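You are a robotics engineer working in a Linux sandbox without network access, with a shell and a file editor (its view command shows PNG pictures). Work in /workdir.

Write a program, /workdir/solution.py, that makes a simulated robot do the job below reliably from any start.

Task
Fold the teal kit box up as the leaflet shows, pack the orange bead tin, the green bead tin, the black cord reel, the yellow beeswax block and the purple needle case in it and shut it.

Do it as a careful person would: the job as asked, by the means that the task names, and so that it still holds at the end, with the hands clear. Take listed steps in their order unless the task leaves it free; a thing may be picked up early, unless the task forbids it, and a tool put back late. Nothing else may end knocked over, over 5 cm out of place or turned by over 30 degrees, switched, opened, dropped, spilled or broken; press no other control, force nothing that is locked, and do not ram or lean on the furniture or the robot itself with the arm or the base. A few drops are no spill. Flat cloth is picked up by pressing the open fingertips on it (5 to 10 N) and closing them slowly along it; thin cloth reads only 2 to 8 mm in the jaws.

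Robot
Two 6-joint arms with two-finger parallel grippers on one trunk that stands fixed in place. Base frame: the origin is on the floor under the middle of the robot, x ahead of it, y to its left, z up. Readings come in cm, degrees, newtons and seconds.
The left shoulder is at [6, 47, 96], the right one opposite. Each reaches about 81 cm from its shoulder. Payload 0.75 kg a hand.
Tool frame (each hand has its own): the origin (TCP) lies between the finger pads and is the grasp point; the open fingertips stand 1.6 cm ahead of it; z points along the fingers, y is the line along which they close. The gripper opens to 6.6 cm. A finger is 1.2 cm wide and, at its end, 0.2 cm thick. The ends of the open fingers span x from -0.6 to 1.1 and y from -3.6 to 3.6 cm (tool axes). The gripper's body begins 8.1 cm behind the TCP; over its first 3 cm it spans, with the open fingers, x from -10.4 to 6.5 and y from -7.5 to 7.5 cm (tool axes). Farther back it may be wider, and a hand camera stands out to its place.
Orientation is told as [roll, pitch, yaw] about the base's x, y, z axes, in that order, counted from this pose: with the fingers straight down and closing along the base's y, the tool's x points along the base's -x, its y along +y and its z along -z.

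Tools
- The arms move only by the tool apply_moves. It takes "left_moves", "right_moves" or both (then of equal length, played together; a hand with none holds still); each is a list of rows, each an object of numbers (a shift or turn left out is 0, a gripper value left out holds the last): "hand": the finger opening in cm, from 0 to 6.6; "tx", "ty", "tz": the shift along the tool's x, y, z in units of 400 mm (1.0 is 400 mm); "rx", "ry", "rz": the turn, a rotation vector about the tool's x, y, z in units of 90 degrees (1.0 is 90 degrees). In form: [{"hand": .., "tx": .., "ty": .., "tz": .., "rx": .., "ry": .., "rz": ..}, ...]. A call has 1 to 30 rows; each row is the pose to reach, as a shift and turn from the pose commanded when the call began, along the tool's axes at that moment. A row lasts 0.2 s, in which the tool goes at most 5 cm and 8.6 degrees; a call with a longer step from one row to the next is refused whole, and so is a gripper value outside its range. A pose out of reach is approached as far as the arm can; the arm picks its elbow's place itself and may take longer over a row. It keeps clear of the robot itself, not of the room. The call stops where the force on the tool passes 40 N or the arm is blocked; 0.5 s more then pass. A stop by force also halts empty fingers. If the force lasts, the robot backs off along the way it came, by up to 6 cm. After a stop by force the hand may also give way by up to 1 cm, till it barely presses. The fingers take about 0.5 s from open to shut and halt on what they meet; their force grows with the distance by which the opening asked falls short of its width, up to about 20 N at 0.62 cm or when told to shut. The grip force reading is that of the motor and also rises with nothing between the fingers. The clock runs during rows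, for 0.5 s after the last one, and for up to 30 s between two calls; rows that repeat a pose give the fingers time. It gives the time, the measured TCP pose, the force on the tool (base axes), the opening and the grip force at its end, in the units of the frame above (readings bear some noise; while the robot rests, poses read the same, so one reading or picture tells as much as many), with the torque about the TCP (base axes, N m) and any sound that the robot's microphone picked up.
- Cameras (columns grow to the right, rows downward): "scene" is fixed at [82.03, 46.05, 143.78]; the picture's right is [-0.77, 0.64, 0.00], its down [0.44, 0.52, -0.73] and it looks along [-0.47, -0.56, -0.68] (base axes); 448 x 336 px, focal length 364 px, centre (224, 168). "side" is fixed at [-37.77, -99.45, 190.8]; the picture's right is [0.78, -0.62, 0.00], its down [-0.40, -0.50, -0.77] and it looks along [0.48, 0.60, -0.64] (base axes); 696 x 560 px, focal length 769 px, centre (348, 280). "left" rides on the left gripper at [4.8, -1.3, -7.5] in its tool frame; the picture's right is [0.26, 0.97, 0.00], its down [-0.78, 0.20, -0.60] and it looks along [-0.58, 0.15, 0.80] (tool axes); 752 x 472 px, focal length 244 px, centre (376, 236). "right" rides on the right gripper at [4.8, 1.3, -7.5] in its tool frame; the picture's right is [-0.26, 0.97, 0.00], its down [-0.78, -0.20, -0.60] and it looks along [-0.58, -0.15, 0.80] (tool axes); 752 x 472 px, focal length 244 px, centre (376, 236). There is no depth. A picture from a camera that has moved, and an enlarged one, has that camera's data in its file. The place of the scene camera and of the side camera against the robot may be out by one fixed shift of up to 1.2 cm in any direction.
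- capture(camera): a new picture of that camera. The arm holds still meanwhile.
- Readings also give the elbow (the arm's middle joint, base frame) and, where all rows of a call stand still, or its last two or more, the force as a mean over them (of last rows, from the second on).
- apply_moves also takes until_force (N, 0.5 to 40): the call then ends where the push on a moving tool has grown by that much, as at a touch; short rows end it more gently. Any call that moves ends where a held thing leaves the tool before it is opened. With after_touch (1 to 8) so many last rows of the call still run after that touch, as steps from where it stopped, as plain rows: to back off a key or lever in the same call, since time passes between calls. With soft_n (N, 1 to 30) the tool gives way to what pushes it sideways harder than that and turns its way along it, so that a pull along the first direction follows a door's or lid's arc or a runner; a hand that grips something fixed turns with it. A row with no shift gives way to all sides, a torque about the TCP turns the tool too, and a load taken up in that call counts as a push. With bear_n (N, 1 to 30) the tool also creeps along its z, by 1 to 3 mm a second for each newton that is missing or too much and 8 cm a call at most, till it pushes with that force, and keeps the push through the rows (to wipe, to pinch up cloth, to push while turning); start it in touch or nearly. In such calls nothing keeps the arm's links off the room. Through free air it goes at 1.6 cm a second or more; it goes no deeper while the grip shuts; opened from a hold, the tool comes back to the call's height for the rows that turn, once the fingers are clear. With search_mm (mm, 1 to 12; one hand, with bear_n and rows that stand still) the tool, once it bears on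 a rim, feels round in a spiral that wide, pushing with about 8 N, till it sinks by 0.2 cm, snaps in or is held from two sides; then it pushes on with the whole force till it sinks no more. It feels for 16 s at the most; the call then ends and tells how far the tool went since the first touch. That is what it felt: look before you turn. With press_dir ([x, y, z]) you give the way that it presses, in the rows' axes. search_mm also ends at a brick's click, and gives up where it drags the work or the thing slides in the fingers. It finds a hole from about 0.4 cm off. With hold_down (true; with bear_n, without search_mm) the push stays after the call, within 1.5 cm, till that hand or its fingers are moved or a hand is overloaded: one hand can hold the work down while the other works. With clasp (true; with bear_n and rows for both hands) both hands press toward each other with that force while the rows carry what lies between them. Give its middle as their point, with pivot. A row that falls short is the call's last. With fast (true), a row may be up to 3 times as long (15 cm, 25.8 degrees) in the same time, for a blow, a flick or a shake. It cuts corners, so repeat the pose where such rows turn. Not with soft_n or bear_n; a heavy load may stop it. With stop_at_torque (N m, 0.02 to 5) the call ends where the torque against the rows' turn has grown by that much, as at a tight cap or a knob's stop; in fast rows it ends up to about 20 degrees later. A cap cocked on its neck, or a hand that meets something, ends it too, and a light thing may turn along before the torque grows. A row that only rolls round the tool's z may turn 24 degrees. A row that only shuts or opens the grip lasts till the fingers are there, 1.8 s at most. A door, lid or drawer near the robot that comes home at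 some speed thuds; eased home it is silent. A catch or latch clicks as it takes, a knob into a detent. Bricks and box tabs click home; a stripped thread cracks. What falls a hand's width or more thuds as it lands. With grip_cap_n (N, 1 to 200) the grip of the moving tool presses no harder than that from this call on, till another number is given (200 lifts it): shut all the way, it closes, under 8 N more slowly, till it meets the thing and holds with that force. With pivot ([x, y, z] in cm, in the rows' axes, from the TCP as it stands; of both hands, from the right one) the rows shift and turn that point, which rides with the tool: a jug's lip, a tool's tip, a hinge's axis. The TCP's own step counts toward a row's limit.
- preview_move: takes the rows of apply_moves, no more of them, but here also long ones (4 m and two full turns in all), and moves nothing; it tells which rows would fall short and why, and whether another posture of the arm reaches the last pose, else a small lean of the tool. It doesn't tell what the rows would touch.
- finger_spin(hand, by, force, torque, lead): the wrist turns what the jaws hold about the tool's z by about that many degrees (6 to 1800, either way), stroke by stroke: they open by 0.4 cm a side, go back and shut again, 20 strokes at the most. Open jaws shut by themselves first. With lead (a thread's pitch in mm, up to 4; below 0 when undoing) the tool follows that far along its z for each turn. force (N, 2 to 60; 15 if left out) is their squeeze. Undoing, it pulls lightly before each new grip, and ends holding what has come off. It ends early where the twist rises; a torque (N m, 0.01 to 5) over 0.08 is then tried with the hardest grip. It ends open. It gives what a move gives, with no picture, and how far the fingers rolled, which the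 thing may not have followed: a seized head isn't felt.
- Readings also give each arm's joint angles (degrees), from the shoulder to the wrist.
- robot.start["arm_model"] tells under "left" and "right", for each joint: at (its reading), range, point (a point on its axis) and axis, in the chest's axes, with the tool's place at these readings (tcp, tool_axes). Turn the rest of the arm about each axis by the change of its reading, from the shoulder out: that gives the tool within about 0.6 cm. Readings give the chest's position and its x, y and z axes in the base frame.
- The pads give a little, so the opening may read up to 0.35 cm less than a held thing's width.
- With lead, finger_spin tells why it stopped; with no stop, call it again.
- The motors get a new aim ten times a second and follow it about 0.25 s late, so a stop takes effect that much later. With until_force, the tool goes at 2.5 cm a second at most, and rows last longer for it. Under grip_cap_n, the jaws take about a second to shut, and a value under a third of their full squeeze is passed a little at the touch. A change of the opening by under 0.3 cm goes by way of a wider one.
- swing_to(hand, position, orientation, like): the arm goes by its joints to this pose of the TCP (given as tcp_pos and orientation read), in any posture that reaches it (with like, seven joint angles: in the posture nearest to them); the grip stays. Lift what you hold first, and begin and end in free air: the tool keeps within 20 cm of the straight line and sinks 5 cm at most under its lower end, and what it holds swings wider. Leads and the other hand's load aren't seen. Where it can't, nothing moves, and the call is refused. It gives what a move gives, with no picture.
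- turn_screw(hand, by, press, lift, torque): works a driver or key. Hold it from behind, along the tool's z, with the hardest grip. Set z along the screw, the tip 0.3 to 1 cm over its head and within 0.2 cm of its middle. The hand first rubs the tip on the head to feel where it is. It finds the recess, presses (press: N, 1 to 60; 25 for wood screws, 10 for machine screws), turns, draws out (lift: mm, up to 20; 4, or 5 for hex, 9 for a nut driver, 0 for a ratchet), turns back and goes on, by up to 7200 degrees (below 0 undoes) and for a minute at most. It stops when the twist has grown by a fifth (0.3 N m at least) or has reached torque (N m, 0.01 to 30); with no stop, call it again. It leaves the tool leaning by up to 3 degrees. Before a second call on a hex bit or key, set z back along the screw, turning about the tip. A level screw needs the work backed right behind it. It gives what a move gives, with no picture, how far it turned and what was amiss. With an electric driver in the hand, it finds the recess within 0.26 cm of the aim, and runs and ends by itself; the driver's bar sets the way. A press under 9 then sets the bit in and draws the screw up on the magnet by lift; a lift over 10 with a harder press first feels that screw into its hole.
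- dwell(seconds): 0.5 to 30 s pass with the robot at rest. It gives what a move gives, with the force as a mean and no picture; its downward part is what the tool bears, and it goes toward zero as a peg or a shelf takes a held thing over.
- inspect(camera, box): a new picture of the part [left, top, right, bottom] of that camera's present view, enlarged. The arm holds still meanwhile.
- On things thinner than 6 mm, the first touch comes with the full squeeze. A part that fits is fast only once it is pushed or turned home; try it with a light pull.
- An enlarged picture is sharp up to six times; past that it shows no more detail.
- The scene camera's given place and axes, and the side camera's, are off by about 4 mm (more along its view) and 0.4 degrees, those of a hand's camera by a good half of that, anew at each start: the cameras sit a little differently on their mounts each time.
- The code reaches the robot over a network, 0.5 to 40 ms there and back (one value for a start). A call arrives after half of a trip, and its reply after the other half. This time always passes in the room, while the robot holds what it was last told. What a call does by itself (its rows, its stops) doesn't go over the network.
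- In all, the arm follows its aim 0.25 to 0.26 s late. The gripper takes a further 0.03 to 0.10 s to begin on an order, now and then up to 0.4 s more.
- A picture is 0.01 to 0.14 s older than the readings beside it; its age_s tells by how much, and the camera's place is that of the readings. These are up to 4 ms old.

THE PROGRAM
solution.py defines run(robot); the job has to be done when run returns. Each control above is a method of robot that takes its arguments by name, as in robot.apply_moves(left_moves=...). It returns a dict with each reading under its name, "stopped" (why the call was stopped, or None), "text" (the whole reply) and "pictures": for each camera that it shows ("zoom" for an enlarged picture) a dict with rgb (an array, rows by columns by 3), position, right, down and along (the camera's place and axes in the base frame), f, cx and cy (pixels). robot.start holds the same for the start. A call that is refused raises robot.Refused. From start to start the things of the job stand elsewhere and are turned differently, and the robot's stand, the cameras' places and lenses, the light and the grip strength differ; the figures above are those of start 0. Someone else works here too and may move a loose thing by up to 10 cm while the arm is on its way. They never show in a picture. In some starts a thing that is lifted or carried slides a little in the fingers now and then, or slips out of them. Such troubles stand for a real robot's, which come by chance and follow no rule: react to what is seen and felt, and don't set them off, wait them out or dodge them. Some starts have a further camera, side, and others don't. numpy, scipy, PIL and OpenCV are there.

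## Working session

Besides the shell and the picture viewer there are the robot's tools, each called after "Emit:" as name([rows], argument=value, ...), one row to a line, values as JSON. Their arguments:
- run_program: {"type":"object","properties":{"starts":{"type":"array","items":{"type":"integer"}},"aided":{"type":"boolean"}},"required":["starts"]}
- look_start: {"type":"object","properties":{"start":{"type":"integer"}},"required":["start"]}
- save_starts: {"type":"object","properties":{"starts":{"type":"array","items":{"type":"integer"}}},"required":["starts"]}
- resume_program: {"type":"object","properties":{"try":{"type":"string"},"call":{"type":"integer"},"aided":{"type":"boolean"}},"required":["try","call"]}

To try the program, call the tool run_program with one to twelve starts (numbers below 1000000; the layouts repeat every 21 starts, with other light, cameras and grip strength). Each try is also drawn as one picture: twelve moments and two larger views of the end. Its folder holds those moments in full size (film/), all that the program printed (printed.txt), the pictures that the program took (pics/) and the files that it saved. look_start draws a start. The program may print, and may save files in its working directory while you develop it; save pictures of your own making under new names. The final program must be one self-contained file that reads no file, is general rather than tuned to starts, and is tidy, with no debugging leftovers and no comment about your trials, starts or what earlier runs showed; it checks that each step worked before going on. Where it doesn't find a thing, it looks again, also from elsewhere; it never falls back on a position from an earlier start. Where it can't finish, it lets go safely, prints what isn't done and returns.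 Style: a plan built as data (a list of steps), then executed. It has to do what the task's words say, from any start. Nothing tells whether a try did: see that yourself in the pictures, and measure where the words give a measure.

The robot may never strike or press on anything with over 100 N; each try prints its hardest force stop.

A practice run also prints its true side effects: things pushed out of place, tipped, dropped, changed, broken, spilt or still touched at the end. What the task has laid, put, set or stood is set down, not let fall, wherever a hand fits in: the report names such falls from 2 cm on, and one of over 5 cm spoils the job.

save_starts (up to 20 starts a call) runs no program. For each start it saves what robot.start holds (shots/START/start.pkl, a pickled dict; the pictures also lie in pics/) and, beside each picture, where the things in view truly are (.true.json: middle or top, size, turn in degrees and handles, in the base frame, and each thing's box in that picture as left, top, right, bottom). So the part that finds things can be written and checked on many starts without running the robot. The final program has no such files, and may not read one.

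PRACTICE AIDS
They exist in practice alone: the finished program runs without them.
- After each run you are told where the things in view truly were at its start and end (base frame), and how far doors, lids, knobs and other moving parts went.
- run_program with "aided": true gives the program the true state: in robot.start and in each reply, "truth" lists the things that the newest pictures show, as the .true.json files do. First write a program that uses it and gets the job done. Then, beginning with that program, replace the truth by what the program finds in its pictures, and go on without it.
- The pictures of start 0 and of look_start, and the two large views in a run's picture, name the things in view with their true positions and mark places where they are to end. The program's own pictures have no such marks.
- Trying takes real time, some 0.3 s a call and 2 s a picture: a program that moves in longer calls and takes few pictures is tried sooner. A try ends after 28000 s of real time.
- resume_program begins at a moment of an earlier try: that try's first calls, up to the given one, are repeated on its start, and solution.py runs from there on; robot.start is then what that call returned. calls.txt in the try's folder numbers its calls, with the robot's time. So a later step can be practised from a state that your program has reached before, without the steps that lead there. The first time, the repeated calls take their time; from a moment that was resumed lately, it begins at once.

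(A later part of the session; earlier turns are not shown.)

View /workdir/pics/m.png

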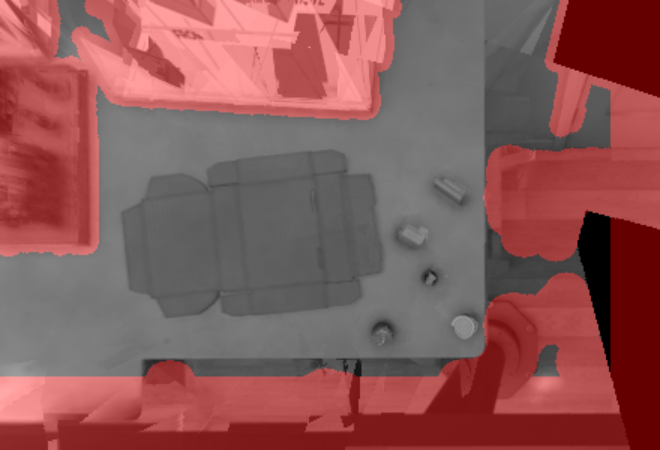

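Emit:
run_program(starts=[7,11,15,16,17,0,1,2,5,6], aided=true)

```text
start 7: the program ran to its end; ended at 1253 s after 778 calls; force stops 1, the hardest at 44 N; side effects: none; picture: runs/094_start7/film.png
truly, at the start (base frame, cm): teal kit box middle [50.3, 28.5, 74.1], turned 75.0 degrees; orange bead tin middle [44.3, 11.1, 75.0], turned -147.0 degrees; teal kit box inside top [50.2, 28.5, 74.3], turned 75.0 degrees; green bead tin middle [57.3, -2.7, 75.0], turned 27.0 degrees; black cord reel middle [39.3, 1.5, 75.1], turned -9.0 degrees; yellow beeswax block middle [42.0, -4.3, 74.9], turned -70.0 degrees; purple needle case middle [29.5, 1.0, 74.8], turned -76.0 degrees; teal kit box left lid wing middle [31.5, 23.4, 74.1], turned to 0.0 degrees (shut 90.0, open 0.0); teal kit box left back ear middle [39.3, 20.2, 74.1], turned to 0.0 degrees (shut 90.0, open 0.0); teal kit box lid middle [34.2, 32.8, 74.1], turned to 0.0 degrees (shut 90.0, open 0.0); teal kit box back wall middle [42.0, 30.7, 74.1], turned to -0.0 degrees (shut 90.0, open 0.0); teal kit box lid flap middle [26.9, 34.7, 74.1], turned to 0.0 degrees (shut 90.0, open 0.0); teal kit box left side middle [47.6, 18.0, 74.1], turned to 0.0 degrees (shut 90.0, open 0.0); teal kit box right lid wing middle [36.5, 42.3, 74.1], turned to 0.0 degrees (shut 90.0, open 0.0); teal kit box right back ear middle [44.9, 41.1, 74.1], turned to 0.0 degrees (shut 90.0, open 0.0); teal kit box right side middle [53.1, 39.0, 74.1], turned to 0.0 degrees (shut 90.0, open 0.0)
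truly, at the end (base frame, cm): teal kit box middle [34.4, 13.1, 74.1], turned -9.0 degrees; orange bead tin middle [29.9, 15.8, 75.3], turned -148.0 degrees; teal kit box inside top [34.4, 13.3, 74.3], turned -9.0 degrees; green bead tin middle [38.9, 14.1, 75.3], turned 59.0 degrees; black cord reel middle [34.7, 15.6, 75.4], turned -4.0 degrees; yellow beeswax block middle [30.4, 12.0, 75.2], turned 169.0 degrees; purple needle case middle [37.2, 10.6, 75.1], turned -10.0 degrees; teal kit box right back ear middle [41.5, 18.1, 76.3], turned to 89.7 degrees (shut 90.0, open 0.0); teal kit box right lid wing middle [42.4, 12.3, 76.5], turned to 97.0 degrees (shut 90.0, open 0.0); teal kit box back wall middle [35.5, 19.6, 76.3], turned to 87.3 degrees (shut 90.0, open 0.0); teal kit box right side middle [43.0, 11.7, 76.3], turned to 89.8 degrees (shut 90.0, open 0.0); teal kit box lid middle [34.5, 13.8, 78.1], turned to 95.8 degrees (shut 90.0, open 0.0); teal kit box left back ear middle [29.3, 20.1, 76.3], turned to 89.6 degrees (shut 90.0, open 0.0); teal kit box right front ear middle [39.3, 6.2, 76.3], turned to 89.5 degrees (shut 90.0, open 0.0); teal kit box wall top middle [33.4, 7.1, 78.5], turned to 82.0 degrees (shut 90.0, open 0.0); teal kit box lid flap middle [33.6, 7.9, 76.1], turned to 83.7 degrees (shut 90.0, open 0.0)
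truly, parts that move: teal kit box left lid wing turns from 90 (shut) to 0 (open) degrees: 0 at the start, 0 to 172 on the way, 99.3 at the end; teal kit box left back ear turns from 90 (shut) to 0 (open) degrees: 0 at the start, -59 to 172 on the way, 89.6 at the end; teal kit box lid turns from 90 (shut) to 0 (open) degrees: 0 at the start, -0.3 to 95.9 on the way, 95.8 at the end; teal kit box back wall turns from 90 (shut) to 0 (open) degrees: -0 at the start, -0.4 to 87.3 on the way, 87.3 at the end; teal kit box lid flap turns from 90 (shut) to 0 (open) degrees: 0 at the start, 0 to 132.7 on the way, 83.7 at the end; teal kit box left side turns from 90 (shut) to 0 (open) degrees: 0 at the start, 0 to 154.5 on the way, 89.8 at the end; teal kit box right lid wing turns from 90 (shut) to 0 (open) degrees: 0 at the start, 0 to 172 on the way, 97 at the end; teal kit box right back ear turns from 90 (shut) to 0 (open) degrees: 0 at the start, -24.1 to 172 on the way, 89.7 at the end
LS20 LS67 LS78 LS92 RS26 RS68 RS83 LF80 ! RF78 LB78 RB79 WT12 WT32 WT67 FW31 IW96 LB103 RB104 LW7 LW64 LW99 RW35 RW68 RW97 FL31 FL67 BW39 yellow+ purple+ orange+ green+ black+ LID91 | calls 778 t 1253 real 1136 cpu 32

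start 11: the program ran to its end; ended at 1058 s after 543 calls; force stops 0; side effects: none; picture: runs/094_start11/film.png
truly, at the start (base frame, cm): teal kit box middle [45.6, 22.6, 74.1], turned 6.0 degrees; orange bead tin middle [30.6, -7.9, 75.0], turned -104.0 degrees; teal kit box inside top [45.6, 22.7, 74.3], turned 6.0 degrees; green bead tin middle [29.2, 6.2, 75.0], turned -148.0 degrees; black cord reel middle [38.2, -1.7, 75.1], turned 82.0 degrees; yellow beeswax block middle [44.9, 1.8, 74.9], turned -121.0 degrees; purple needle case middle [52.4, -5.2, 74.8], turned -125.0 degrees; teal kit box left front ear middle [35.8, 12.7, 74.1], turned to -0.0 degrees (shut 90.0, open 0.0); teal kit box inner wall middle [47.1, 9.1, 74.1], turned to 0.0 degrees (shut 90.0, open 0.0); teal kit box back wall middle [44.7, 31.1, 74.1], turned to -0.0 degrees (shut 90.0, open 0.0); teal kit box left back ear middle [34.0, 29.9, 74.1], turned to 0.0 degrees (shut 90.0, open 0.0); teal kit box left lid wing middle [34.1, 38.3, 74.1], turned to 0.0 degrees (shut 90.0, open 0.0); teal kit box lid middle [43.9, 39.1, 74.1], turned to 0.0 degrees (shut 90.0, open 0.0); teal kit box wall top middle [46.8, 11.6, 74.1], turned to 0.0 degrees (shut 90.0, open 0.0); teal kit box left side middle [34.9, 21.4, 74.1], turned to 0.0 degrees (shut 90.0, open 0.0); teal kit box front wall middle [46.6, 14.0, 74.1], turned to -0.0 degrees (shut 90.0, open 0.0)
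truly, at the end (base frame, cm): teal kit box middle [33.5, 39.1, 74.2], turned 17.0 degrees; orange bead tin middle [30.6, -7.9, 75.0], turned -104.0 degrees; teal kit box inside top [33.4, 39.3, 74.3], turned 17.0 degrees; green bead tin middle [29.2, 6.2, 75.0], turned -148.0 degrees; black cord reel middle [38.2, -1.7, 75.1], turned 82.0 degrees; yellow beeswax block middle [44.9, 1.8, 74.9], turned -121.0 degrees; purple needle case middle [52.4, -5.2, 74.8], turned -125.0 degrees; teal kit box right front ear middle [41.6, 34.5, 76.7], turned to 74.6 degrees (shut 90.0, open 0.0); teal kit box right side middle [42.0, 41.8, 76.3], turned to 82.1 degrees (shut 90.0, open 0.0); teal kit box left front ear middle [29.5, 30.8, 76.6], turned to 74.7 degrees (shut 90.0, open 0.0); teal kit box right back ear middle [37.8, 47.4, 76.6], turned to 76.6 degrees (shut 90.0, open 0.0); teal kit box front wall middle [36.0, 30.9, 74.2], turned to -0.8 degrees (shut 90.0, open 0.0); teal kit box inner wall middle [37.5, 26.3, 74.7], turned to 0.1 degrees (shut 90.0, open 0.0); teal kit box wall top middle [36.8, 28.6, 74.2], turned to 12.1 degrees (shut 90.0, open 0.0); teal kit box left side middle [25.0, 36.4, 76.3], turned to 83.2 degrees (shut 90.0, open 0.0); teal kit box left back ear middle [25.1, 43.6, 76.6], turned to 72.3 degrees (shut 90.0, open 0.0)
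truly, parts that move: teal kit box left front ear turns from 90 (shut) to 0 (open) degrees: -0 at the start, -25.2 to 141 on the way, 74.7 at the end; teal kit box inner wall turns from 90 (shut) to 0 (open) degrees: 0 at the start, -2.3 to 12.1 on the way, 0.1 at the end; teal kit box back wall turns from 90 (shut) to 0 (open) degrees: -0 at the start, -0.3 to 0.4 on the way, 0 at the end; teal kit box left back ear turns from 90 (shut) to 0 (open) degrees: 0 at the start, -25.2 to 138.1 on the way, 72.3 at the end; teal kit box left lid wing turns from 90 (shut) to 0 (open) degrees: 0 at the start, 0 to 0.1 on the way, 0.1 at the end; teal kit box lid turns from 90 (shut) to 0 (open) degrees: 0 at the start, -0.3 to 0.2 on the way, -0.1 at the end; teal kit box wall top turns from 90 (shut) to 0 (open) degrees: 0 at the start, -0.1 to 16.9 on the way, 12.1 at the end; teal kit box left side turns from 90 (shut) to 0 (open) degrees: 0 at the start, 0 to 145.2 on the way, 83.2 at the end
LS22 LS68 LS83 RS26 RS68 RS78 RS79 RS81 LS84 LF77 RF77 LB73 RB78 WT-1 WT-1 WT-0 WT-2 WT-0 WT-1 WT-1 WT-1 WT-1 WT-1 WT-1 WT-2 WT-1 WT8 TROUBLE the wall top doesn't stay as it should | calls 543 t 1058 real 919 cpu 19

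start 15: the program ran to its end; ended at 1681 s after 1050 calls; force stops 0; side effects: none; picture: runs/094_start15/film.png
truly, at the start (base frame, cm): teal kit box middle [40.9, 18.7, 74.1], turned -87.0 degrees; orange bead tin middle [48.4, -0.9, 75.0], turned 73.0 degrees; teal kit box inside top [41.1, 18.7, 74.3], turned -87.0 degrees; green bead tin middle [27.9, -3.4, 75.0], turned 67.0 degrees; black cord reel middle [56.8, 4.0, 75.1], turned -36.0 degrees; yellow beeswax block middle [26.7, 5.0, 74.9], turned -111.0 degrees; purple needle case middle [45.9, -9.5, 74.8], turned 73.0 degrees; teal kit box front wall middle [32.4, 18.2, 74.1], turned to -0.0 degrees (shut 90.0, open 0.0); teal kit box wall top middle [29.9, 18.0, 74.1], turned to -0.0 degrees (shut 90.0, open 0.0); teal kit box left front ear middle [31.5, 28.9, 74.1], turned to -0.0 degrees (shut 90.0, open 0.0); teal kit box left side middle [40.3, 29.5, 74.1], turned to 0.0 degrees (shut 90.0, open 0.0); teal kit box inner wall middle [27.4, 17.9, 74.1], turned to 0.0 degrees (shut 90.0, open 0.0); teal kit box back wall middle [49.5, 19.2, 74.1], turned to -0.0 degrees (shut 90.0, open 0.0); teal kit box left back ear middle [48.8, 30.0, 74.1], turned to 0.0 degrees (shut 90.0, open 0.0); teal kit box right front ear middle [32.8, 7.4, 74.1], turned to -0.0 degrees (shut 90.0, open 0.0); teal kit box right side middle [41.6, 7.9, 74.1], turned to 0.0 degrees (shut 90.0, open 0.0)
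truly, at the end (base frame, cm): teal kit box middle [34.4, 15.9, 74.1], turned 0.0 degrees; orange bead tin middle [29.0, 16.7, 75.3], turned 46.0 degrees; teal kit box inside top [34.4, 16.1, 74.3], turned 0.0 degrees; green bead tin middle [39.1, 16.7, 75.3], turned 170.0 degrees; black cord reel middle [34.1, 18.0, 75.4], turned -5.0 degrees; yellow beeswax block middle [30.4, 13.3, 75.2], turned 2.0 degrees; purple needle case middle [37.5, 13.7, 75.1], turned 177.0 degrees; teal kit box right back ear middle [40.6, 22.0, 76.2], turned to 91.4 degrees (shut 90.0, open 0.0); teal kit box right lid wing middle [42.5, 16.5, 76.5], turned to 95.1 degrees (shut 90.0, open 0.0); teal kit box back wall middle [34.4, 22.5, 76.3], turned to 87.4 degrees (shut 90.0, open 0.0); teal kit box right side middle [43.0, 16.0, 76.3], turned to 91.8 degrees (shut 90.0, open 0.0); teal kit box lid middle [34.4, 16.6, 78.1], turned to 95.8 degrees (shut 90.0, open 0.0); teal kit box left back ear middle [28.3, 22.0, 76.2], turned to 91.2 degrees (shut 90.0, open 0.0); teal kit box right front ear middle [40.3, 9.9, 76.2], turned to 89.6 degrees (shut 90.0, open 0.0); teal kit box wall top middle [34.4, 9.8, 78.4], turned to 94.2 degrees (shut 90.0, open 0.0); teal kit box lid flap middle [34.4, 10.7, 76.1], turned to 83.7 degrees (shut 90.0, open 0.0)
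truly, parts that move: teal kit box front wall turns from 90 (shut) to 0 (open) degrees: -0 at the start, -0.3 to 92.8 on the way, 89.4 at the end; teal kit box wall top turns from 90 (shut) to 0 (open) degrees: -0 at the start, -0.1 to 117.7 on the way, 94.2 at the end; teal kit box left front ear turns from 90 (shut) to 0 (open) degrees: -0 at the start, -24.1 to 137.6 on the way, 89.6 at the end; teal kit box left side turns from 90 (shut) to 0 (open) degrees: 0 at the start, 0 to 144.7 on the way, 91.7 at the end; teal kit box inner wall turns from 90 (shut) to 0 (open) degrees: 0 at the start, -4 to 107.8 on the way, 84.8 at the end; teal kit box back wall turns from 90 (shut) to 0 (open) degrees: -0 at the start, -0.3 to 87.4 on the way, 87.4 at the end; teal kit box left back ear turns from 90 (shut) to 0 (open) degrees: 0 at the start, -24 to 172 on the way, 91.2 at the end; teal kit box right front ear turns from 90 (shut) to 0 (open) degrees: -0 at the start, -33 to 143.6 on the way, 89.6 at the end
LS22 LS68 LS82 RS31 RS68 RS77 RS61 RS88 LF77 RF78 LB75 RB81 WT10 WT29 WT63 FW26 IW96 LB104 RB104 LW7 LW65 LW100 RW38 RW66 RW97 FL55 FL67 BW24 BW28 yellow+ purple- purple+ orange+ green+ black+ ! LID42 ! LID41 ! LID41 ! LID42 LID92 | calls 1050 t 1681 real 1660 cpu 63

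start 16: the program ran to its end; ended at 1321 s after 807 calls; force stops 3, the hardest at 54 N; side effects: none; picture: runs/094_start16/film.png
truly, at the start (base frame, cm): teal kit box middle [34.0, 27.2, 74.1], turned -93.0 degrees; orange bead tin middle [36.5, -2.0, 75.0], turned 97.0 degrees; teal kit box inside top [34.2, 27.2, 74.3], turned -93.0 degrees; green bead tin middle [49.9, -5.3, 75.0], turned 43.0 degrees; black cord reel middle [29.8, -6.5, 75.1], turned 24.0 degrees; yellow beeswax block middle [34.2, 9.1, 74.9], turned -46.0 degrees; purple needle case middle [42.8, -1.5, 74.8], turned -100.0 degrees; teal kit box right side middle [33.6, 16.4, 74.1], turned to 0.0 degrees (shut 90.0, open 0.0); teal kit box right back ear middle [42.1, 16.0, 74.1], turned to 0.0 degrees (shut 90.0, open 0.0); teal kit box back wall middle [42.6, 26.8, 74.1], turned to -0.0 degrees (shut 90.0, open 0.0); teal kit box right front ear middle [24.8, 16.8, 74.1], turned to -0.0 degrees (shut 90.0, open 0.0); teal kit box front wall middle [25.5, 27.6, 74.1], turned to -0.0 degrees (shut 90.0, open 0.0); teal kit box right lid wing middle [50.5, 16.7, 74.1], turned to 0.0 degrees (shut 90.0, open 0.0); teal kit box lid middle [50.6, 26.5, 74.1], turned to -0.0 degrees (shut 90.0, open 0.0); teal kit box wall top middle [23.0, 27.7, 74.1], turned to -0.0 degrees (shut 90.0, open 0.0); teal kit box inner wall middle [20.5, 27.8, 74.1], turned to -0.0 degrees (shut 90.0, open 0.0)
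truly, at the end (base frame, cm): teal kit box middle [35.7, 12.4, 74.1], turned -10.0 degrees; orange bead tin middle [31.7, 16.2, 75.3], turned -64.0 degrees; teal kit box inside top [35.7, 12.5, 74.3], turned -10.0 degrees; green bead tin middle [39.8, 13.2, 75.3], turned 163.0 degrees; black cord reel middle [36.0, 14.9, 75.4], turned -91.0 degrees; yellow beeswax block middle [31.4, 11.2, 75.2], turned 170.0 degrees; purple needle case middle [38.0, 10.1, 75.1], turned -13.0 degrees; teal kit box left back ear middle [30.6, 19.5, 76.3], turned to 89.4 degrees (shut 90.0, open 0.0); teal kit box lid middle [35.8, 13.1, 78.1], turned to 95.9 degrees (shut 90.0, open 0.0); teal kit box left lid wing middle [27.9, 14.3, 76.5], turned to 97.3 degrees (shut 90.0, open 0.0); teal kit box back wall middle [36.8, 18.8, 76.3], turned to 87.3 degrees (shut 90.0, open 0.0); teal kit box left side middle [27.2, 13.9, 76.3], turned to 89.8 degrees (shut 90.0, open 0.0); teal kit box wall top middle [34.7, 6.4, 78.4], turned to 94.9 degrees (shut 90.0, open 0.0); teal kit box right back ear middle [42.9, 17.3, 76.3], turned to 89.3 degrees (shut 90.0, open 0.0); teal kit box left front ear middle [28.8, 7.4, 76.3], turned to 89.5 degrees (shut 90.0, open 0.0); teal kit box lid flap middle [34.8, 7.2, 76.1], turned to 83.6 degrees (shut 90.0, open 0.0)
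truly, parts that move: teal kit box right side turns from 90 (shut) to 0 (open) degrees: 0 at the start, 0 to 144.7 on the way, 89.8 at the end; teal kit box right back ear turns from 90 (shut) to 0 (open) degrees: 0 at the start, -24.1 to 172 on the way, 89.3 at the end; teal kit box back wall turns from 90 (shut) to 0 (open) degrees: -0 at the start, -0.2 to 87.3 on the way, 87.3 at the end; teal kit box right front ear turns from 90 (shut) to 0 (open) degrees: -0 at the start, -24.1 to 138.5 on the way, 89.5 at the end; teal kit box front wall turns from 90 (shut) to 0 (open) degrees: -0 at the start, -1.8 to 93.7 on the way, 89.3 at the end; teal kit box right lid wing turns from 90 (shut) to 0 (open) degrees: 0 at the start, 0 to 172 on the way, 99.1 at the end; teal kit box lid turns from 90 (shut) to 0 (open) degrees: -0 at the start, -0.5 to 95.9 on the way, 95.9 at the end; teal kit box wall top turns from 90 (shut) to 0 (open) degrees: -0 at the start, -0 to 114.7 on the way, 94.9 at the end
! LS-0 LS23 LS68 LS83 RS5 RS7 RS36 RS68 RS82 LF78 RF77 LB75 ! RB80 WT5 ! WT19 WT60 FW27 IW96 LB103 RB105 LW39 LW69 LW97 RW39 RW69 RW100 FL40 FL68 BW37 yellow+ purple+ orange+ green+ black+ LID93 | calls 807 t 1321 real 1192 cpu 31

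start 17: the program ran to its end; ended at 1665 s after 1025 calls; force stops 1, the hardest at 47 N; side effects: none; picture: runs/094_start17/film.png
truly, at the start (base frame, cm): teal kit box middle [36.7, 18.8, 74.1], turned -72.0 degrees; orange bead tin middle [35.0, 0.7, 75.0], turned -65.0 degrees; teal kit box inside top [36.9, 18.8, 74.3], turned -72.0 degrees; green bead tin middle [55.7, 1.8, 75.0], turned 150.0 degrees; black cord reel middle [38.3, -9.7, 75.1], turned 60.0 degrees; yellow beeswax block middle [28.9, -7.4, 74.9], turned 60.0 degrees; purple needle case middle [48.2, -5.2, 74.8], turned 25.0 degrees; teal kit box front wall middle [28.5, 16.2, 74.1], turned to -0.0 degrees (shut 90.0, open 0.0); teal kit box wall top middle [26.2, 15.4, 74.1], turned to -0.0 degrees (shut 90.0, open 0.0); teal kit box inner wall middle [23.8, 14.7, 74.1], turned to 0.0 degrees (shut 90.0, open 0.0); teal kit box right front ear middle [31.6, 5.8, 74.1], turned to -0.0 degrees (shut 90.0, open 0.0); teal kit box right side middle [40.0, 8.5, 74.1], turned to 0.0 degrees (shut 90.0, open 0.0); teal kit box left front ear middle [25.0, 26.4, 74.1], turned to -0.0 degrees (shut 90.0, open 0.0); teal kit box left side middle [33.4, 29.1, 74.1], turned to 0.0 degrees (shut 90.0, open 0.0); teal kit box back wall middle [44.9, 21.4, 74.1], turned to -0.0 degrees (shut 90.0, open 0.0); teal kit box right back ear middle [48.1, 11.1, 74.1], turned to 0.0 degrees (shut 90.0, open 0.0)
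truly, at the end (base frame, cm): teal kit box middle [37.7, 12.8, 74.1], turned -4.0 degrees; orange bead tin middle [33.6, 12.9, 75.3], turned 68.0 degrees; teal kit box inside top [37.7, 13.0, 74.3], turned -4.0 degrees; green bead tin middle [41.6, 13.5, 75.3], turned -171.0 degrees; black cord reel middle [37.9, 15.6, 75.4], turned 113.0 degrees; yellow beeswax block middle [33.6, 9.4, 75.2], turned 7.0 degrees; purple needle case middle [40.2, 10.4, 75.1], turned -6.0 degrees; teal kit box lid flap middle [38.0, 18.1, 87.9], turned to 82.2 degrees (shut 90.0, open 0.0); teal kit box left lid wing middle [30.2, 20.2, 82.3], turned to 98.6 degrees (shut 90.0, open 0.0); teal kit box lid middle [38.3, 21.3, 82.4], turned to 67.9 degrees (shut 90.0, open 0.0); teal kit box wall top middle [37.3, 6.8, 78.4], turned to 94.2 degrees (shut 90.0, open 0.0); teal kit box left side middle [29.0, 13.5, 76.3], turned to 89.8 degrees (shut 90.0, open 0.0); teal kit box left front ear middle [31.3, 7.2, 76.3], turned to 89.5 degrees (shut 90.0, open 0.0); teal kit box left back ear middle [31.8, 18.8, 76.3], turned to 103.7 degrees (shut 90.0, open 0.0); teal kit box inner wall middle [37.3, 7.1, 76.3], turned to 84.8 degrees (shut 90.0, open 0.0); teal kit box front wall middle [37.2, 6.4, 76.3], turned to 89.3 degrees (shut 90.0, open 0.0)
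truly, parts that move: teal kit box front wall turns from 90 (shut) to 0 (open) degrees: -0 at the start, -0.3 to 93.4 on the way, 89.3 at the end; teal kit box wall top turns from 90 (shut) to 0 (open) degrees: -0 at the start, -0.1 to 118.8 on the way, 94.2 at the end; teal kit box inner wall turns from 90 (shut) to 0 (open) degrees: 0 at the start, -4 to 104.7 on the way, 84.8 at the end; teal kit box right front ear turns from 90 (shut) to 0 (open) degrees: -0 at the start, -16.8 to 141.8 on the way, 89.5 at the end; teal kit box right side turns from 90 (shut) to 0 (open) degrees: 0 at the start, 0 to 141.6 on the way, 89.8 at the end; teal kit box left front ear turns from 90 (shut) to 0 (open) degrees: -0 at the start, -25.6 to 146 on the way, 89.5 at the end; teal kit box left side turns from 90 (shut) to 0 (open) degrees: 0 at the start, 0 to 145.2 on the way, 89.8 at the end; teal kit box back wall turns from 90 (shut) to 0 (open) degrees: -0 at the start, -0.2 to 56.4 on the way, 36.1 at the end
LS25 LS68 LS84 RS17 RS23 RS68 RS78 RS81 RF79 LB79 RB80 LF81 WT12 WT28 WT60 FW28 IW96 LB103 RB104 LW8 LW60 LW99 RW32 RW68 RW97 ! FL7 FL37 FL66 BW20 BW27 yellow+ purple+ orange+ green+ black+ ! LID35 ! LID49 ! LID67 LID67 ! LID70 ! LID69 TROUBLE the lid doesn't stay as it should | calls 1025 t 1665 real 1639 cpu 38

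start 0: the program ran to its end; ended at 1317 s after 768 calls; force stops 0; side effects: none; picture: runs/094_start0/film.png
truly, at the start (base frame, cm): teal kit box middle [37.9, 0.2, 74.1], turned 14.0 degrees; orange bead tin middle [43.3, -22.2, 75.0], turned -88.0 degrees; teal kit box inside top [37.8, 0.3, 74.3], turned 14.0 degrees; green bead tin middle [33.0, -22.5, 75.0], turned 96.0 degrees; black cord reel middle [53.1, -14.1, 75.1], turned 121.0 degrees; yellow beeswax block middle [50.8, -20.9, 74.9], turned -136.0 degrees; purple needle case middle [59.8, -14.3, 74.8], turned 33.0 degrees; teal kit box back wall middle [35.8, 8.5, 74.1], turned to -0.0 degrees (shut 90.0, open 0.0); teal kit box lid middle [33.8, 16.3, 74.1], turned to -0.0 degrees (shut 90.0, open 0.0); teal kit box left back ear middle [25.3, 5.7, 74.1], turned to 0.0 degrees (shut 90.0, open 0.0); teal kit box left lid wing middle [24.2, 14.1, 74.1], turned to 0.0 degrees (shut 90.0, open 0.0); teal kit box right back ear middle [46.2, 11.1, 74.1], turned to 0.0 degrees (shut 90.0, open 0.0); teal kit box left side middle [27.4, -2.5, 74.1], turned to 0.0 degrees (shut 90.0, open 0.0); teal kit box right lid wing middle [43.2, 19.0, 74.1], turned to 0.0 degrees (shut 90.0, open 0.0); teal kit box right side middle [48.4, 2.8, 74.1], turned to 0.0 degrees (shut 90.0, open 0.0); teal kit box lid flap middle [31.9, 23.6, 74.1], turned to 0.0 degrees (shut 90.0, open 0.0)
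truly, at the end (base frame, cm): teal kit box middle [33.2, 19.6, 74.1], turned 0.0 degrees; orange bead tin middle [28.7, 21.2, 75.3], turned -50.0 degrees; teal kit box inside top [33.2, 19.7, 74.3], turned 0.0 degrees; green bead tin middle [37.5, 21.3, 75.3], turned 93.0 degrees; black cord reel middle [32.9, 21.5, 75.4], turned 83.0 degrees; yellow beeswax block middle [29.6, 17.8, 75.2], turned 180.0 degrees; purple needle case middle [36.0, 17.3, 75.1], turned -1.0 degrees; teal kit box right back ear middle [39.3, 25.6, 76.3], turned to 91.1 degrees (shut 90.0, open 0.0); teal kit box right lid wing middle [41.1, 20.1, 76.6], turned to 98.3 degrees (shut 90.0, open 0.0); teal kit box right side middle [41.8, 19.6, 76.3], turned to 89.8 degrees (shut 90.0, open 0.0); teal kit box back wall middle [33.1, 26.1, 76.3], turned to 87.4 degrees (shut 90.0, open 0.0); teal kit box lid middle [33.2, 20.3, 78.1], turned to 95.5 degrees (shut 90.0, open 0.0); teal kit box right front ear middle [39.2, 13.5, 76.3], turned to 89.5 degrees (shut 90.0, open 0.0); teal kit box wall top middle [33.2, 13.5, 78.5], turned to 90.5 degrees (shut 90.0, open 0.0); teal kit box left back ear middle [26.9, 25.5, 76.3], turned to 91.0 degrees (shut 90.0, open 0.0); red warp roller middle [52.6, 44.0, 77.0], turned -90.0 degrees
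truly, parts that move: teal kit box back wall turns from 90 (shut) to 0 (open) degrees: -0 at the start, -0.2 to 87.4 on the way, 87.4 at the end; teal kit box lid turns from 90 (shut) to 0 (open) degrees: -0 at the start, -0.7 to 95.5 on the way, 95.5 at the end; teal kit box left back ear turns from 90 (shut) to 0 (open) degrees: 0 at the start, -24.7 to 172 on the way, 91 at the end; teal kit box left lid wing turns from 90 (shut) to 0 (open) degrees: 0 at the start, 0 to 172 on the way, 99.5 at the end; teal kit box right back ear turns from 90 (shut) to 0 (open) degrees: 0 at the start, -21.7 to 172 on the way, 91.1 at the end; teal kit box left side turns from 90 (shut) to 0 (open) degrees: 0 at the start, 0 to 145.4 on the way, 89.8 at the end; teal kit box right lid wing turns from 90 (shut) to 0 (open) degrees: 0 at the start, 0 to 172 on the way, 98.3 at the end; teal kit box right side turns from 90 (shut) to 0 (open) degrees: 0 at the start, 0 to 143.7 on the way, 89.8 at the end
LS22 LS68 LS85 RS20 RS67 RS80 RS84 LF79 RF80 LB76 RB80 WT4 WT15 WT33 WT60 FW33 IW96 LB103 RB105 LW6 LW66 LW101 RW37 RW67 RW98 FL9 FL61 BW40 yellow- yellow+ purple- purple+ orange- orange+ green- green+ black- black+ LID91 | calls 768 t 1317 real 1204 cpu 34

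start 1: the program ran to its end; ended at 1372 s after 812 calls; force stops 1, the hardest at 47 N; side effects: none; picture: runs/094_start1/film.png
truly, at the start (base frame, cm): teal kit box middle [31.9, 10.4, 74.1], turned -104.0 degrees; orange bead tin middle [30.4, -9.5, 75.0], turned -111.0 degrees; teal kit box inside top [32.1, 10.3, 74.3], turned -104.0 degrees; green bead tin middle [55.3, -7.0, 75.0], turned -37.0 degrees; black cord reel middle [32.2, -19.2, 75.1], turned 147.0 degrees; yellow beeswax block middle [44.5, -14.8, 74.9], turned 66.0 degrees; purple needle case middle [53.3, -18.5, 74.8], turned -16.0 degrees; teal kit box left side middle [34.5, 20.9, 74.1], turned to 0.0 degrees (shut 90.0, open 0.0); teal kit box back wall middle [40.3, 8.4, 74.1], turned to -0.0 degrees (shut 90.0, open 0.0); teal kit box front wall middle [23.6, 12.4, 74.1], turned to -0.0 degrees (shut 90.0, open 0.0); teal kit box left back ear middle [42.7, 18.9, 74.1], turned to 0.0 degrees (shut 90.0, open 0.0); teal kit box wall top middle [21.2, 13.0, 74.1], turned to -0.0 degrees (shut 90.0, open 0.0); teal kit box left front ear middle [25.9, 22.9, 74.1], turned to -0.0 degrees (shut 90.0, open 0.0); teal kit box right side middle [29.4, -0.2, 74.1], turned to 0.0 degrees (shut 90.0, open 0.0); teal kit box inner wall middle [18.8, 13.5, 74.1], turned to -0.0 degrees (shut 90.0, open 0.0); teal kit box right back ear middle [37.7, -2.1, 74.1], turned to 0.0 degrees (shut 90.0, open 0.0)
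truly, at the end (base frame, cm): teal kit box middle [34.3, 16.1, 74.1], turned -1.0 degrees; orange bead tin middle [29.7, 17.3, 75.3], turned -63.0 degrees; teal kit box inside top [34.3, 16.3, 74.3], turned -1.0 degrees; green bead tin middle [38.7, 17.3, 75.3], turned 2.0 degrees; black cord reel middle [33.5, 18.5, 75.4], turned 72.0 degrees; yellow beeswax block middle [30.0, 14.0, 75.2], turned 179.0 degrees; purple needle case middle [37.1, 13.8, 75.1], turned -1.0 degrees; teal kit box lid middle [34.3, 16.7, 78.1], turned to 95.0 degrees (shut 90.0, open 0.0); teal kit box wall top middle [34.2, 10.0, 78.4], turned to 94.8 degrees (shut 90.0, open 0.0); teal kit box left lid wing middle [26.4, 16.7, 76.5], turned to 98.9 degrees (shut 90.0, open 0.0); teal kit box inner wall middle [34.2, 10.4, 76.3], turned to 84.2 degrees (shut 90.0, open 0.0); teal kit box left side middle [25.7, 16.3, 76.3], turned to 90.1 degrees (shut 90.0, open 0.0); teal kit box lid flap middle [34.2, 10.8, 76.1], turned to 84.6 degrees (shut 90.0, open 0.0); teal kit box left front ear middle [28.3, 10.1, 76.3], turned to 89.5 degrees (shut 90.0, open 0.0); teal kit box front wall middle [34.2, 9.6, 76.3], turned to 89.4 degrees (shut 90.0, open 0.0); teal kit box left back ear middle [28.3, 22.1, 76.3], turned to 95.3 degrees (shut 90.0, open 0.0)
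truly, parts that move: teal kit box left side turns from 90 (shut) to 0 (open) degrees: 0 at the start, 0 to 146.9 on the way, 90.1 at the end; teal kit box back wall turns from 90 (shut) to 0 (open) degrees: -0 at the start, -0.8 to 88 on the way, 88 at the end; teal kit box front wall turns from 90 (shut) to 0 (open) degrees: -0 at the start, -0.2 to 92.8 on the way, 89.4 at the end; teal kit box left back ear turns from 90 (shut) to 0 (open) degrees: 0 at the start, -28.3 to 172 on the way, 95.3 at the end; teal kit box wall top turns from 90 (shut) to 0 (open) degrees: -0 at the start, -0 to 116.6 on the way, 94.8 at the end; teal kit box left front ear turns from 90 (shut) to 0 (open) degrees: -0 at the start, -28.4 to 142.8 on the way, 89.5 at the end; teal kit box right side turns from 90 (shut) to 0 (open) degrees: 0 at the start, 0 to 142.1 on the way, 90.1 at the end; teal kit box inner wall turns from 90 (shut) to 0 (open) degrees: -0 at the start, -4.2 to 109.3 on the way, 84.2 at the end
! LS-0 LS24 LS68 LS78 LS84 RS21 RS68 RS80 RS81 LF79 RF76 LB81 RB79 WT10 WT20 WT31 WT62 FW28 IW96 LB103 RB103 LW37 LW68 LW99 RW37 RW69 RW98 FL22 FL67 BW40 yellow+ purple+ ! orange- orange+ green+ black- black+ LID93 | calls 812 t 1372 real 1259 cpu 33

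start 2: the program ran to its end; ended at 1440 s after 856 calls; force stops 7, the hardest at 55 N; side effects: none; picture: runs/094_start2/film.png
truly, at the start (base frame, cm): teal kit box middle [54.6, 20.0, 74.1], turned -4.0 degrees; orange bead tin middle [29.2, 11.8, 75.0], turned -96.0 degrees; teal kit box inside top [54.6, 20.1, 74.3], turned -4.0 degrees; green bead tin middle [53.6, -4.0, 75.0], turned -1.0 degrees; black cord reel middle [39.8, 2.6, 75.1], turned -77.0 degrees; yellow beeswax block middle [33.5, -2.6, 74.9], turned 101.0 degrees; purple needle case middle [43.0, -4.3, 74.8], turned 33.0 degrees; teal kit box left front ear middle [43.2, 11.9, 74.1], turned to -0.0 degrees (shut 90.0, open 0.0); teal kit box inner wall middle [53.6, 6.5, 74.1], turned to 0.0 degrees (shut 90.0, open 0.0); teal kit box left side middle [43.8, 20.7, 74.1], turned to 0.0 degrees (shut 90.0, open 0.0); teal kit box wall top middle [53.8, 8.9, 74.1], turned to 0.0 degrees (shut 90.0, open 0.0); teal kit box left back ear middle [44.4, 29.2, 74.1], turned to 0.0 degrees (shut 90.0, open 0.0); teal kit box front wall middle [54.0, 11.4, 74.1], turned to -0.0 degrees (shut 90.0, open 0.0); teal kit box left lid wing middle [46.0, 37.5, 74.1], turned to 0.0 degrees (shut 90.0, open 0.0); teal kit box back wall middle [55.1, 28.5, 74.1], turned to -0.0 degrees (shut 90.0, open 0.0); teal kit box right front ear middle [64.7, 10.4, 74.1], turned to -0.0 degrees (shut 90.0, open 0.0)
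truly, at the end (base frame, cm): teal kit box middle [34.5, 14.9, 74.1], turned -9.0 degrees; orange bead tin middle [30.1, 17.5, 75.3], turned -97.0 degrees; teal kit box inside top [34.5, 15.1, 74.3], turned -9.0 degrees; green bead tin middle [39.2, 16.1, 75.3], turned 46.0 degrees; black cord reel middle [34.6, 17.2, 75.4], turned -132.0 degrees; yellow beeswax block middle [30.9, 13.2, 75.2], turned -11.0 degrees; purple needle case middle [37.2, 12.0, 75.1], turned -9.0 degrees; teal kit box left back ear middle [29.3, 21.9, 76.3], turned to 89.8 degrees (shut 90.0, open 0.0); teal kit box lid middle [34.6, 15.6, 78.2], turned to 95.2 degrees (shut 90.0, open 0.0); teal kit box left lid wing middle [26.7, 16.6, 76.6], turned to 98.9 degrees (shut 90.0, open 0.0); teal kit box back wall middle [35.5, 21.4, 76.3], turned to 87.3 degrees (shut 90.0, open 0.0); teal kit box left side middle [25.9, 16.3, 76.3], turned to 89.6 degrees (shut 90.0, open 0.0); teal kit box wall top middle [33.6, 8.9, 78.5], turned to 82.5 degrees (shut 90.0, open 0.0); teal kit box right back ear middle [41.6, 20.0, 76.3], turned to 89.9 degrees (shut 90.0, open 0.0); teal kit box left front ear middle [27.7, 9.8, 76.3], turned to 89.5 degrees (shut 90.0, open 0.0); teal kit box lid flap middle [33.7, 9.7, 76.2], turned to 84.4 degrees (shut 90.0, open 0.0)
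truly, parts that move: teal kit box left front ear turns from 90 (shut) to 0 (open) degrees: -0 at the start, -27.4 to 140.8 on the way, 89.5 at the end; teal kit box inner wall turns from 90 (shut) to 0 (open) degrees: 0 at the start, -4.5 to 108.2 on the way, 96.5 at the end; teal kit box left side turns from 90 (shut) to 0 (open) degrees: 0 at the start, -0.3 to 145.8 on the way, 89.6 at the end; teal kit box wall top turns from 90 (shut) to 0 (open) degrees: 0 at the start, 0 to 118.8 on the way, 82.5 at the end; teal kit box left back ear turns from 90 (shut) to 0 (open) degrees: 0 at the start, -27.3 to 172 on the way, 89.8 at the end; teal kit box front wall turns from 90 (shut) to 0 (open) degrees: -0 at the start, -2.3 to 92.5 on the way, 89.4 at the end; teal kit box left lid wing turns from 90 (shut) to 0 (open) degrees: 0 at the start, 0 to 172 on the way, 98.9 at the end; teal kit box back wall turns from 90 (shut) to 0 (open) degrees: -0 at the start, -0.5 to 87.3 on the way, 87.3 at the end
! LS-3 ! LS-0 LS26 LS68 LS74 LS86 RS28 RS33 RS68 RS75 RS75 RS89 LF78 ! RF71 ! RF73 LB74 ! RF82 RB79 ! WT5 WT17 WT34 WT61 FW27 IW96 LB104 RB103 LW39 LW68 LW99 ! RW-3 RW56 RW97 FL37 FL66 BW42 yellow+ purple- purple+ orange+ green- green+ black+ LID91 | calls 856 t 1440 real 1300 cpu 40

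start 5: the program ran to its end; ended at 1423 s after 875 calls; force stops 3, the hardest at 51 N; side effects: none; picture: runs/094_start5/film.png
truly, at the start (base frame, cm): teal kit box middle [32.5, 8.8, 74.1], turned -62.0 degrees; orange bead tin middle [37.0, -17.2, 75.0], turned -82.0 degrees; teal kit box inside top [32.7, 8.9, 74.3], turned -62.0 degrees; green bead tin middle [37.1, -9.6, 75.0], turned 110.0 degrees; black cord reel middle [29.6, -15.2, 75.1], turned -127.0 degrees; yellow beeswax block middle [43.7, -10.1, 74.9], turned -125.0 degrees; purple needle case middle [52.0, -6.6, 74.8], turned 171.0 degrees; teal kit box front wall middle [25.0, 4.7, 74.1], turned to -0.0 degrees (shut 90.0, open 0.0); teal kit box wall top middle [22.8, 3.5, 74.1], turned to -0.0 degrees (shut 90.0, open 0.0); teal kit box inner wall middle [20.7, 2.4, 74.1], turned to -0.0 degrees (shut 90.0, open 0.0); teal kit box left front ear middle [19.7, 14.1, 74.1], turned to -0.0 degrees (shut 90.0, open 0.0); teal kit box left side middle [27.4, 18.3, 74.1], turned to 0.0 degrees (shut 90.0, open 0.0); teal kit box right front ear middle [30.0, -4.9, 74.1], turned to -0.0 degrees (shut 90.0, open 0.0); teal kit box right side middle [37.7, -0.7, 74.1], turned to 0.0 degrees (shut 90.0, open 0.0); teal kit box back wall middle [40.1, 12.9, 74.1], turned to -0.0 degrees (shut 90.0, open 0.0); teal kit box left back ear middle [34.9, 22.3, 74.1], turned to 0.0 degrees (shut 90.0, open 0.0)
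truly, at the end (base frame, cm): teal kit box middle [34.0, 15.6, 74.1], turned -1.0 degrees; orange bead tin middle [29.7, 17.3, 75.3], turned -76.0 degrees; teal kit box inside top [34.0, 15.7, 74.3], turned -1.0 degrees; green bead tin middle [38.5, 18.2, 75.3], turned 81.0 degrees; black cord reel middle [33.7, 18.3, 75.4], turned -116.0 degrees; yellow beeswax block middle [30.4, 13.8, 75.2], turned 179.0 degrees; purple needle case middle [36.8, 13.5, 75.1], turned 178.0 degrees; teal kit box lid middle [34.0, 16.3, 78.1], turned to 95.7 degrees (shut 90.0, open 0.0); teal kit box back wall middle [34.2, 22.1, 76.3], turned to 87.4 degrees (shut 90.0, open 0.0); teal kit box left back ear middle [28.0, 21.8, 76.3], turned to 89.6 degrees (shut 90.0, open 0.0); teal kit box right back ear middle [40.4, 21.5, 76.3], turned to 89.7 degrees (shut 90.0, open 0.0); teal kit box left lid wing middle [26.1, 16.3, 76.6], turned to 99.2 degrees (shut 90.0, open 0.0); teal kit box wall top middle [33.9, 9.5, 78.5], turned to 85.8 degrees (shut 90.0, open 0.0); teal kit box left side middle [25.4, 15.8, 76.3], turned to 89.7 degrees (shut 90.0, open 0.0); teal kit box right lid wing middle [42.0, 15.9, 76.6], turned to 98.8 degrees (shut 90.0, open 0.0); teal kit box right side middle [42.7, 15.3, 76.3], turned to 89.8 degrees (shut 90.0, open 0.0)
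truly, parts that move: teal kit box front wall turns from 90 (shut) to 0 (open) degrees: -0 at the start, -0.2 to 92.7 on the way, 89.3 at the end; teal kit box wall top turns from 90 (shut) to 0 (open) degrees: -0 at the start, -0 to 103.1 on the way, 85.8 at the end; teal kit box inner wall turns from 90 (shut) to 0 (open) degrees: -0 at the start, -3 to 108.7 on the way, 93.2 at the end; teal kit box left front ear turns from 90 (shut) to 0 (open) degrees: -0 at the start, -26.1 to 143.8 on the way, 89.5 at the end; teal kit box left side turns from 90 (shut) to 0 (open) degrees: 0 at the start, 0 to 145.2 on the way, 89.7 at the end; teal kit box right front ear turns from 90 (shut) to 0 (open) degrees: -0 at the start, -55.2 to 137.4 on the way, 89.5 at the end; teal kit box right side turns from 90 (shut) to 0 (open) degrees: 0 at the start, 0 to 153.3 on the way, 89.8 at the end; teal kit box back wall turns from 90 (shut) to 0 (open) degrees: -0 at the start, -0.3 to 87.4 on the way, 87.4 at the end
LS20 LS68 LS83 RS19 RS64 RS79 RS91 LF80 ! RF48 RF75 LB78 RB76 ! WT6 WT21 WT21 WT27 WT51 FW28 IW96 LB104 LW37 LW69 LW101 ! RW4 RW41 RW69 RW99 RB105 FL36 FL68 BW37 yellow- yellow+ purple- ! purple- purple- orange+ green+ black+ purple+ LID84 LID89 | calls 875 t 1422 real 1318 cpu 45

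start 6: the program ran to its end; ended at 1378 s after 864 calls; force stops 2, the hardest at 40 N; side effects: none; picture: runs/094_start6/film.png
truly, at the start (base frame, cm): teal kit box middle [31.4, 16.9, 74.1], turned -77.0 degrees; orange bead tin middle [27.1, -2.8, 75.0], turned 76.0 degrees; teal kit box inside top [31.6, 17.0, 74.3], turned -77.0 degrees; green bead tin middle [58.4, -7.3, 75.0], turned -67.0 degrees; black cord reel middle [35.0, -1.8, 75.1], turned 0.0 degrees; yellow beeswax block middle [49.3, 0.8, 74.9], turned -68.0 degrees; purple needle case middle [49.7, -5.7, 74.8], turned -168.0 degrees; teal kit box right front ear middle [25.3, 4.4, 74.1], turned to -0.0 degrees (shut 90.0, open 0.0); teal kit box right side middle [33.9, 6.4, 74.1], turned to 0.0 degrees (shut 90.0, open 0.0); teal kit box right back ear middle [42.2, 8.4, 74.1], turned to 0.0 degrees (shut 90.0, open 0.0); teal kit box front wall middle [23.0, 14.9, 74.1], turned to -0.0 degrees (shut 90.0, open 0.0); teal kit box back wall middle [39.7, 18.9, 74.1], turned to -0.0 degrees (shut 90.0, open 0.0); teal kit box left side middle [28.9, 27.4, 74.1], turned to 0.0 degrees (shut 90.0, open 0.0); teal kit box wall top middle [20.6, 14.4, 74.1], turned to -0.0 degrees (shut 90.0, open 0.0); teal kit box inner wall middle [18.2, 13.8, 74.1], turned to -0.0 degrees (shut 90.0, open 0.0); teal kit box left front ear middle [20.3, 25.4, 74.1], turned to -0.0 degrees (shut 90.0, open 0.0)
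truly, at the end (base frame, cm): teal kit box middle [35.6, 14.8, 74.1], turned 0.0 degrees; orange bead tin middle [31.1, 17.2, 75.3], turned -116.0 degrees; teal kit box inside top [35.6, 15.0, 74.3], turned 0.0 degrees; green bead tin middle [39.9, 16.3, 75.3], turned -56.0 degrees; black cord reel middle [34.7, 17.4, 75.4], turned -80.0 degrees; yellow beeswax block middle [31.5, 13.0, 75.2], turned 0.0 degrees; purple needle case middle [38.3, 12.7, 75.1], turned -178.0 degrees; teal kit box wall top middle [35.6, 8.7, 78.4], turned to 95.0 degrees (shut 90.0, open 0.0); teal kit box lid middle [35.6, 15.5, 78.1], turned to 95.5 degrees (shut 90.0, open 0.0); teal kit box inner wall middle [35.6, 9.1, 76.3], turned to 84.1 degrees (shut 90.0, open 0.0); teal kit box front wall middle [35.6, 8.4, 76.3], turned to 89.3 degrees (shut 90.0, open 0.0); teal kit box lid flap middle [35.6, 9.5, 76.1], turned to 84.0 degrees (shut 90.0, open 0.0); teal kit box right front ear middle [41.5, 8.8, 76.3], turned to 89.5 degrees (shut 90.0, open 0.0); teal kit box left front ear middle [29.7, 8.7, 76.3], turned to 89.5 degrees (shut 90.0, open 0.0); teal kit box right lid wing middle [43.6, 15.3, 76.5], turned to 96.7 degrees (shut 90.0, open 0.0); teal kit box right side middle [44.2, 14.9, 76.3], turned to 89.9 degrees (shut 90.0, open 0.0)
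truly, parts that move: teal kit box right front ear turns from 90 (shut) to 0 (open) degrees: -0 at the start, -20 to 137.4 on the way, 89.5 at the end; teal kit box right side turns from 90 (shut) to 0 (open) degrees: 0 at the start, 0 to 143.3 on the way, 89.9 at the end; teal kit box right back ear turns from 90 (shut) to 0 (open) degrees: 0 at the start, -20 to 172 on the way, 92.6 at the end; teal kit box front wall turns from 90 (shut) to 0 (open) degrees: -0 at the start, -0.2 to 95.3 on the way, 89.3 at the end; teal kit box back wall turns from 90 (shut) to 0 (open) degrees: -0 at the start, -1.2 to 87.6 on the way, 87.6 at the end; teal kit box left side turns from 90 (shut) to 0 (open) degrees: 0 at the start, 0 to 145.3 on the way, 89.9 at the end; teal kit box wall top turns from 90 (shut) to 0 (open) degrees: -0 at the start, -0 to 118.9 on the way, 95 at the end; teal kit box inner wall turns from 90 (shut) to 0 (open) degrees: -0 at the start, -2.9 to 108.7 on the way, 84.1 at the end
RS28 RS70 RS82 LS28 LS67 LS83 LF78 RF73 LB78 RB74 WT6 WT18 WT34 WT60 FW31 ! IW23 ! IW21 ! IW55 IW96 LW38 LW69 LW100 RW55 RW97 FL41 FL68 RB103 LB104 BW40 yellow+ purple- purple+ orange+ green- green+ black+ LID88 | calls 864 t 1378 real 1267 cpu 46
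```

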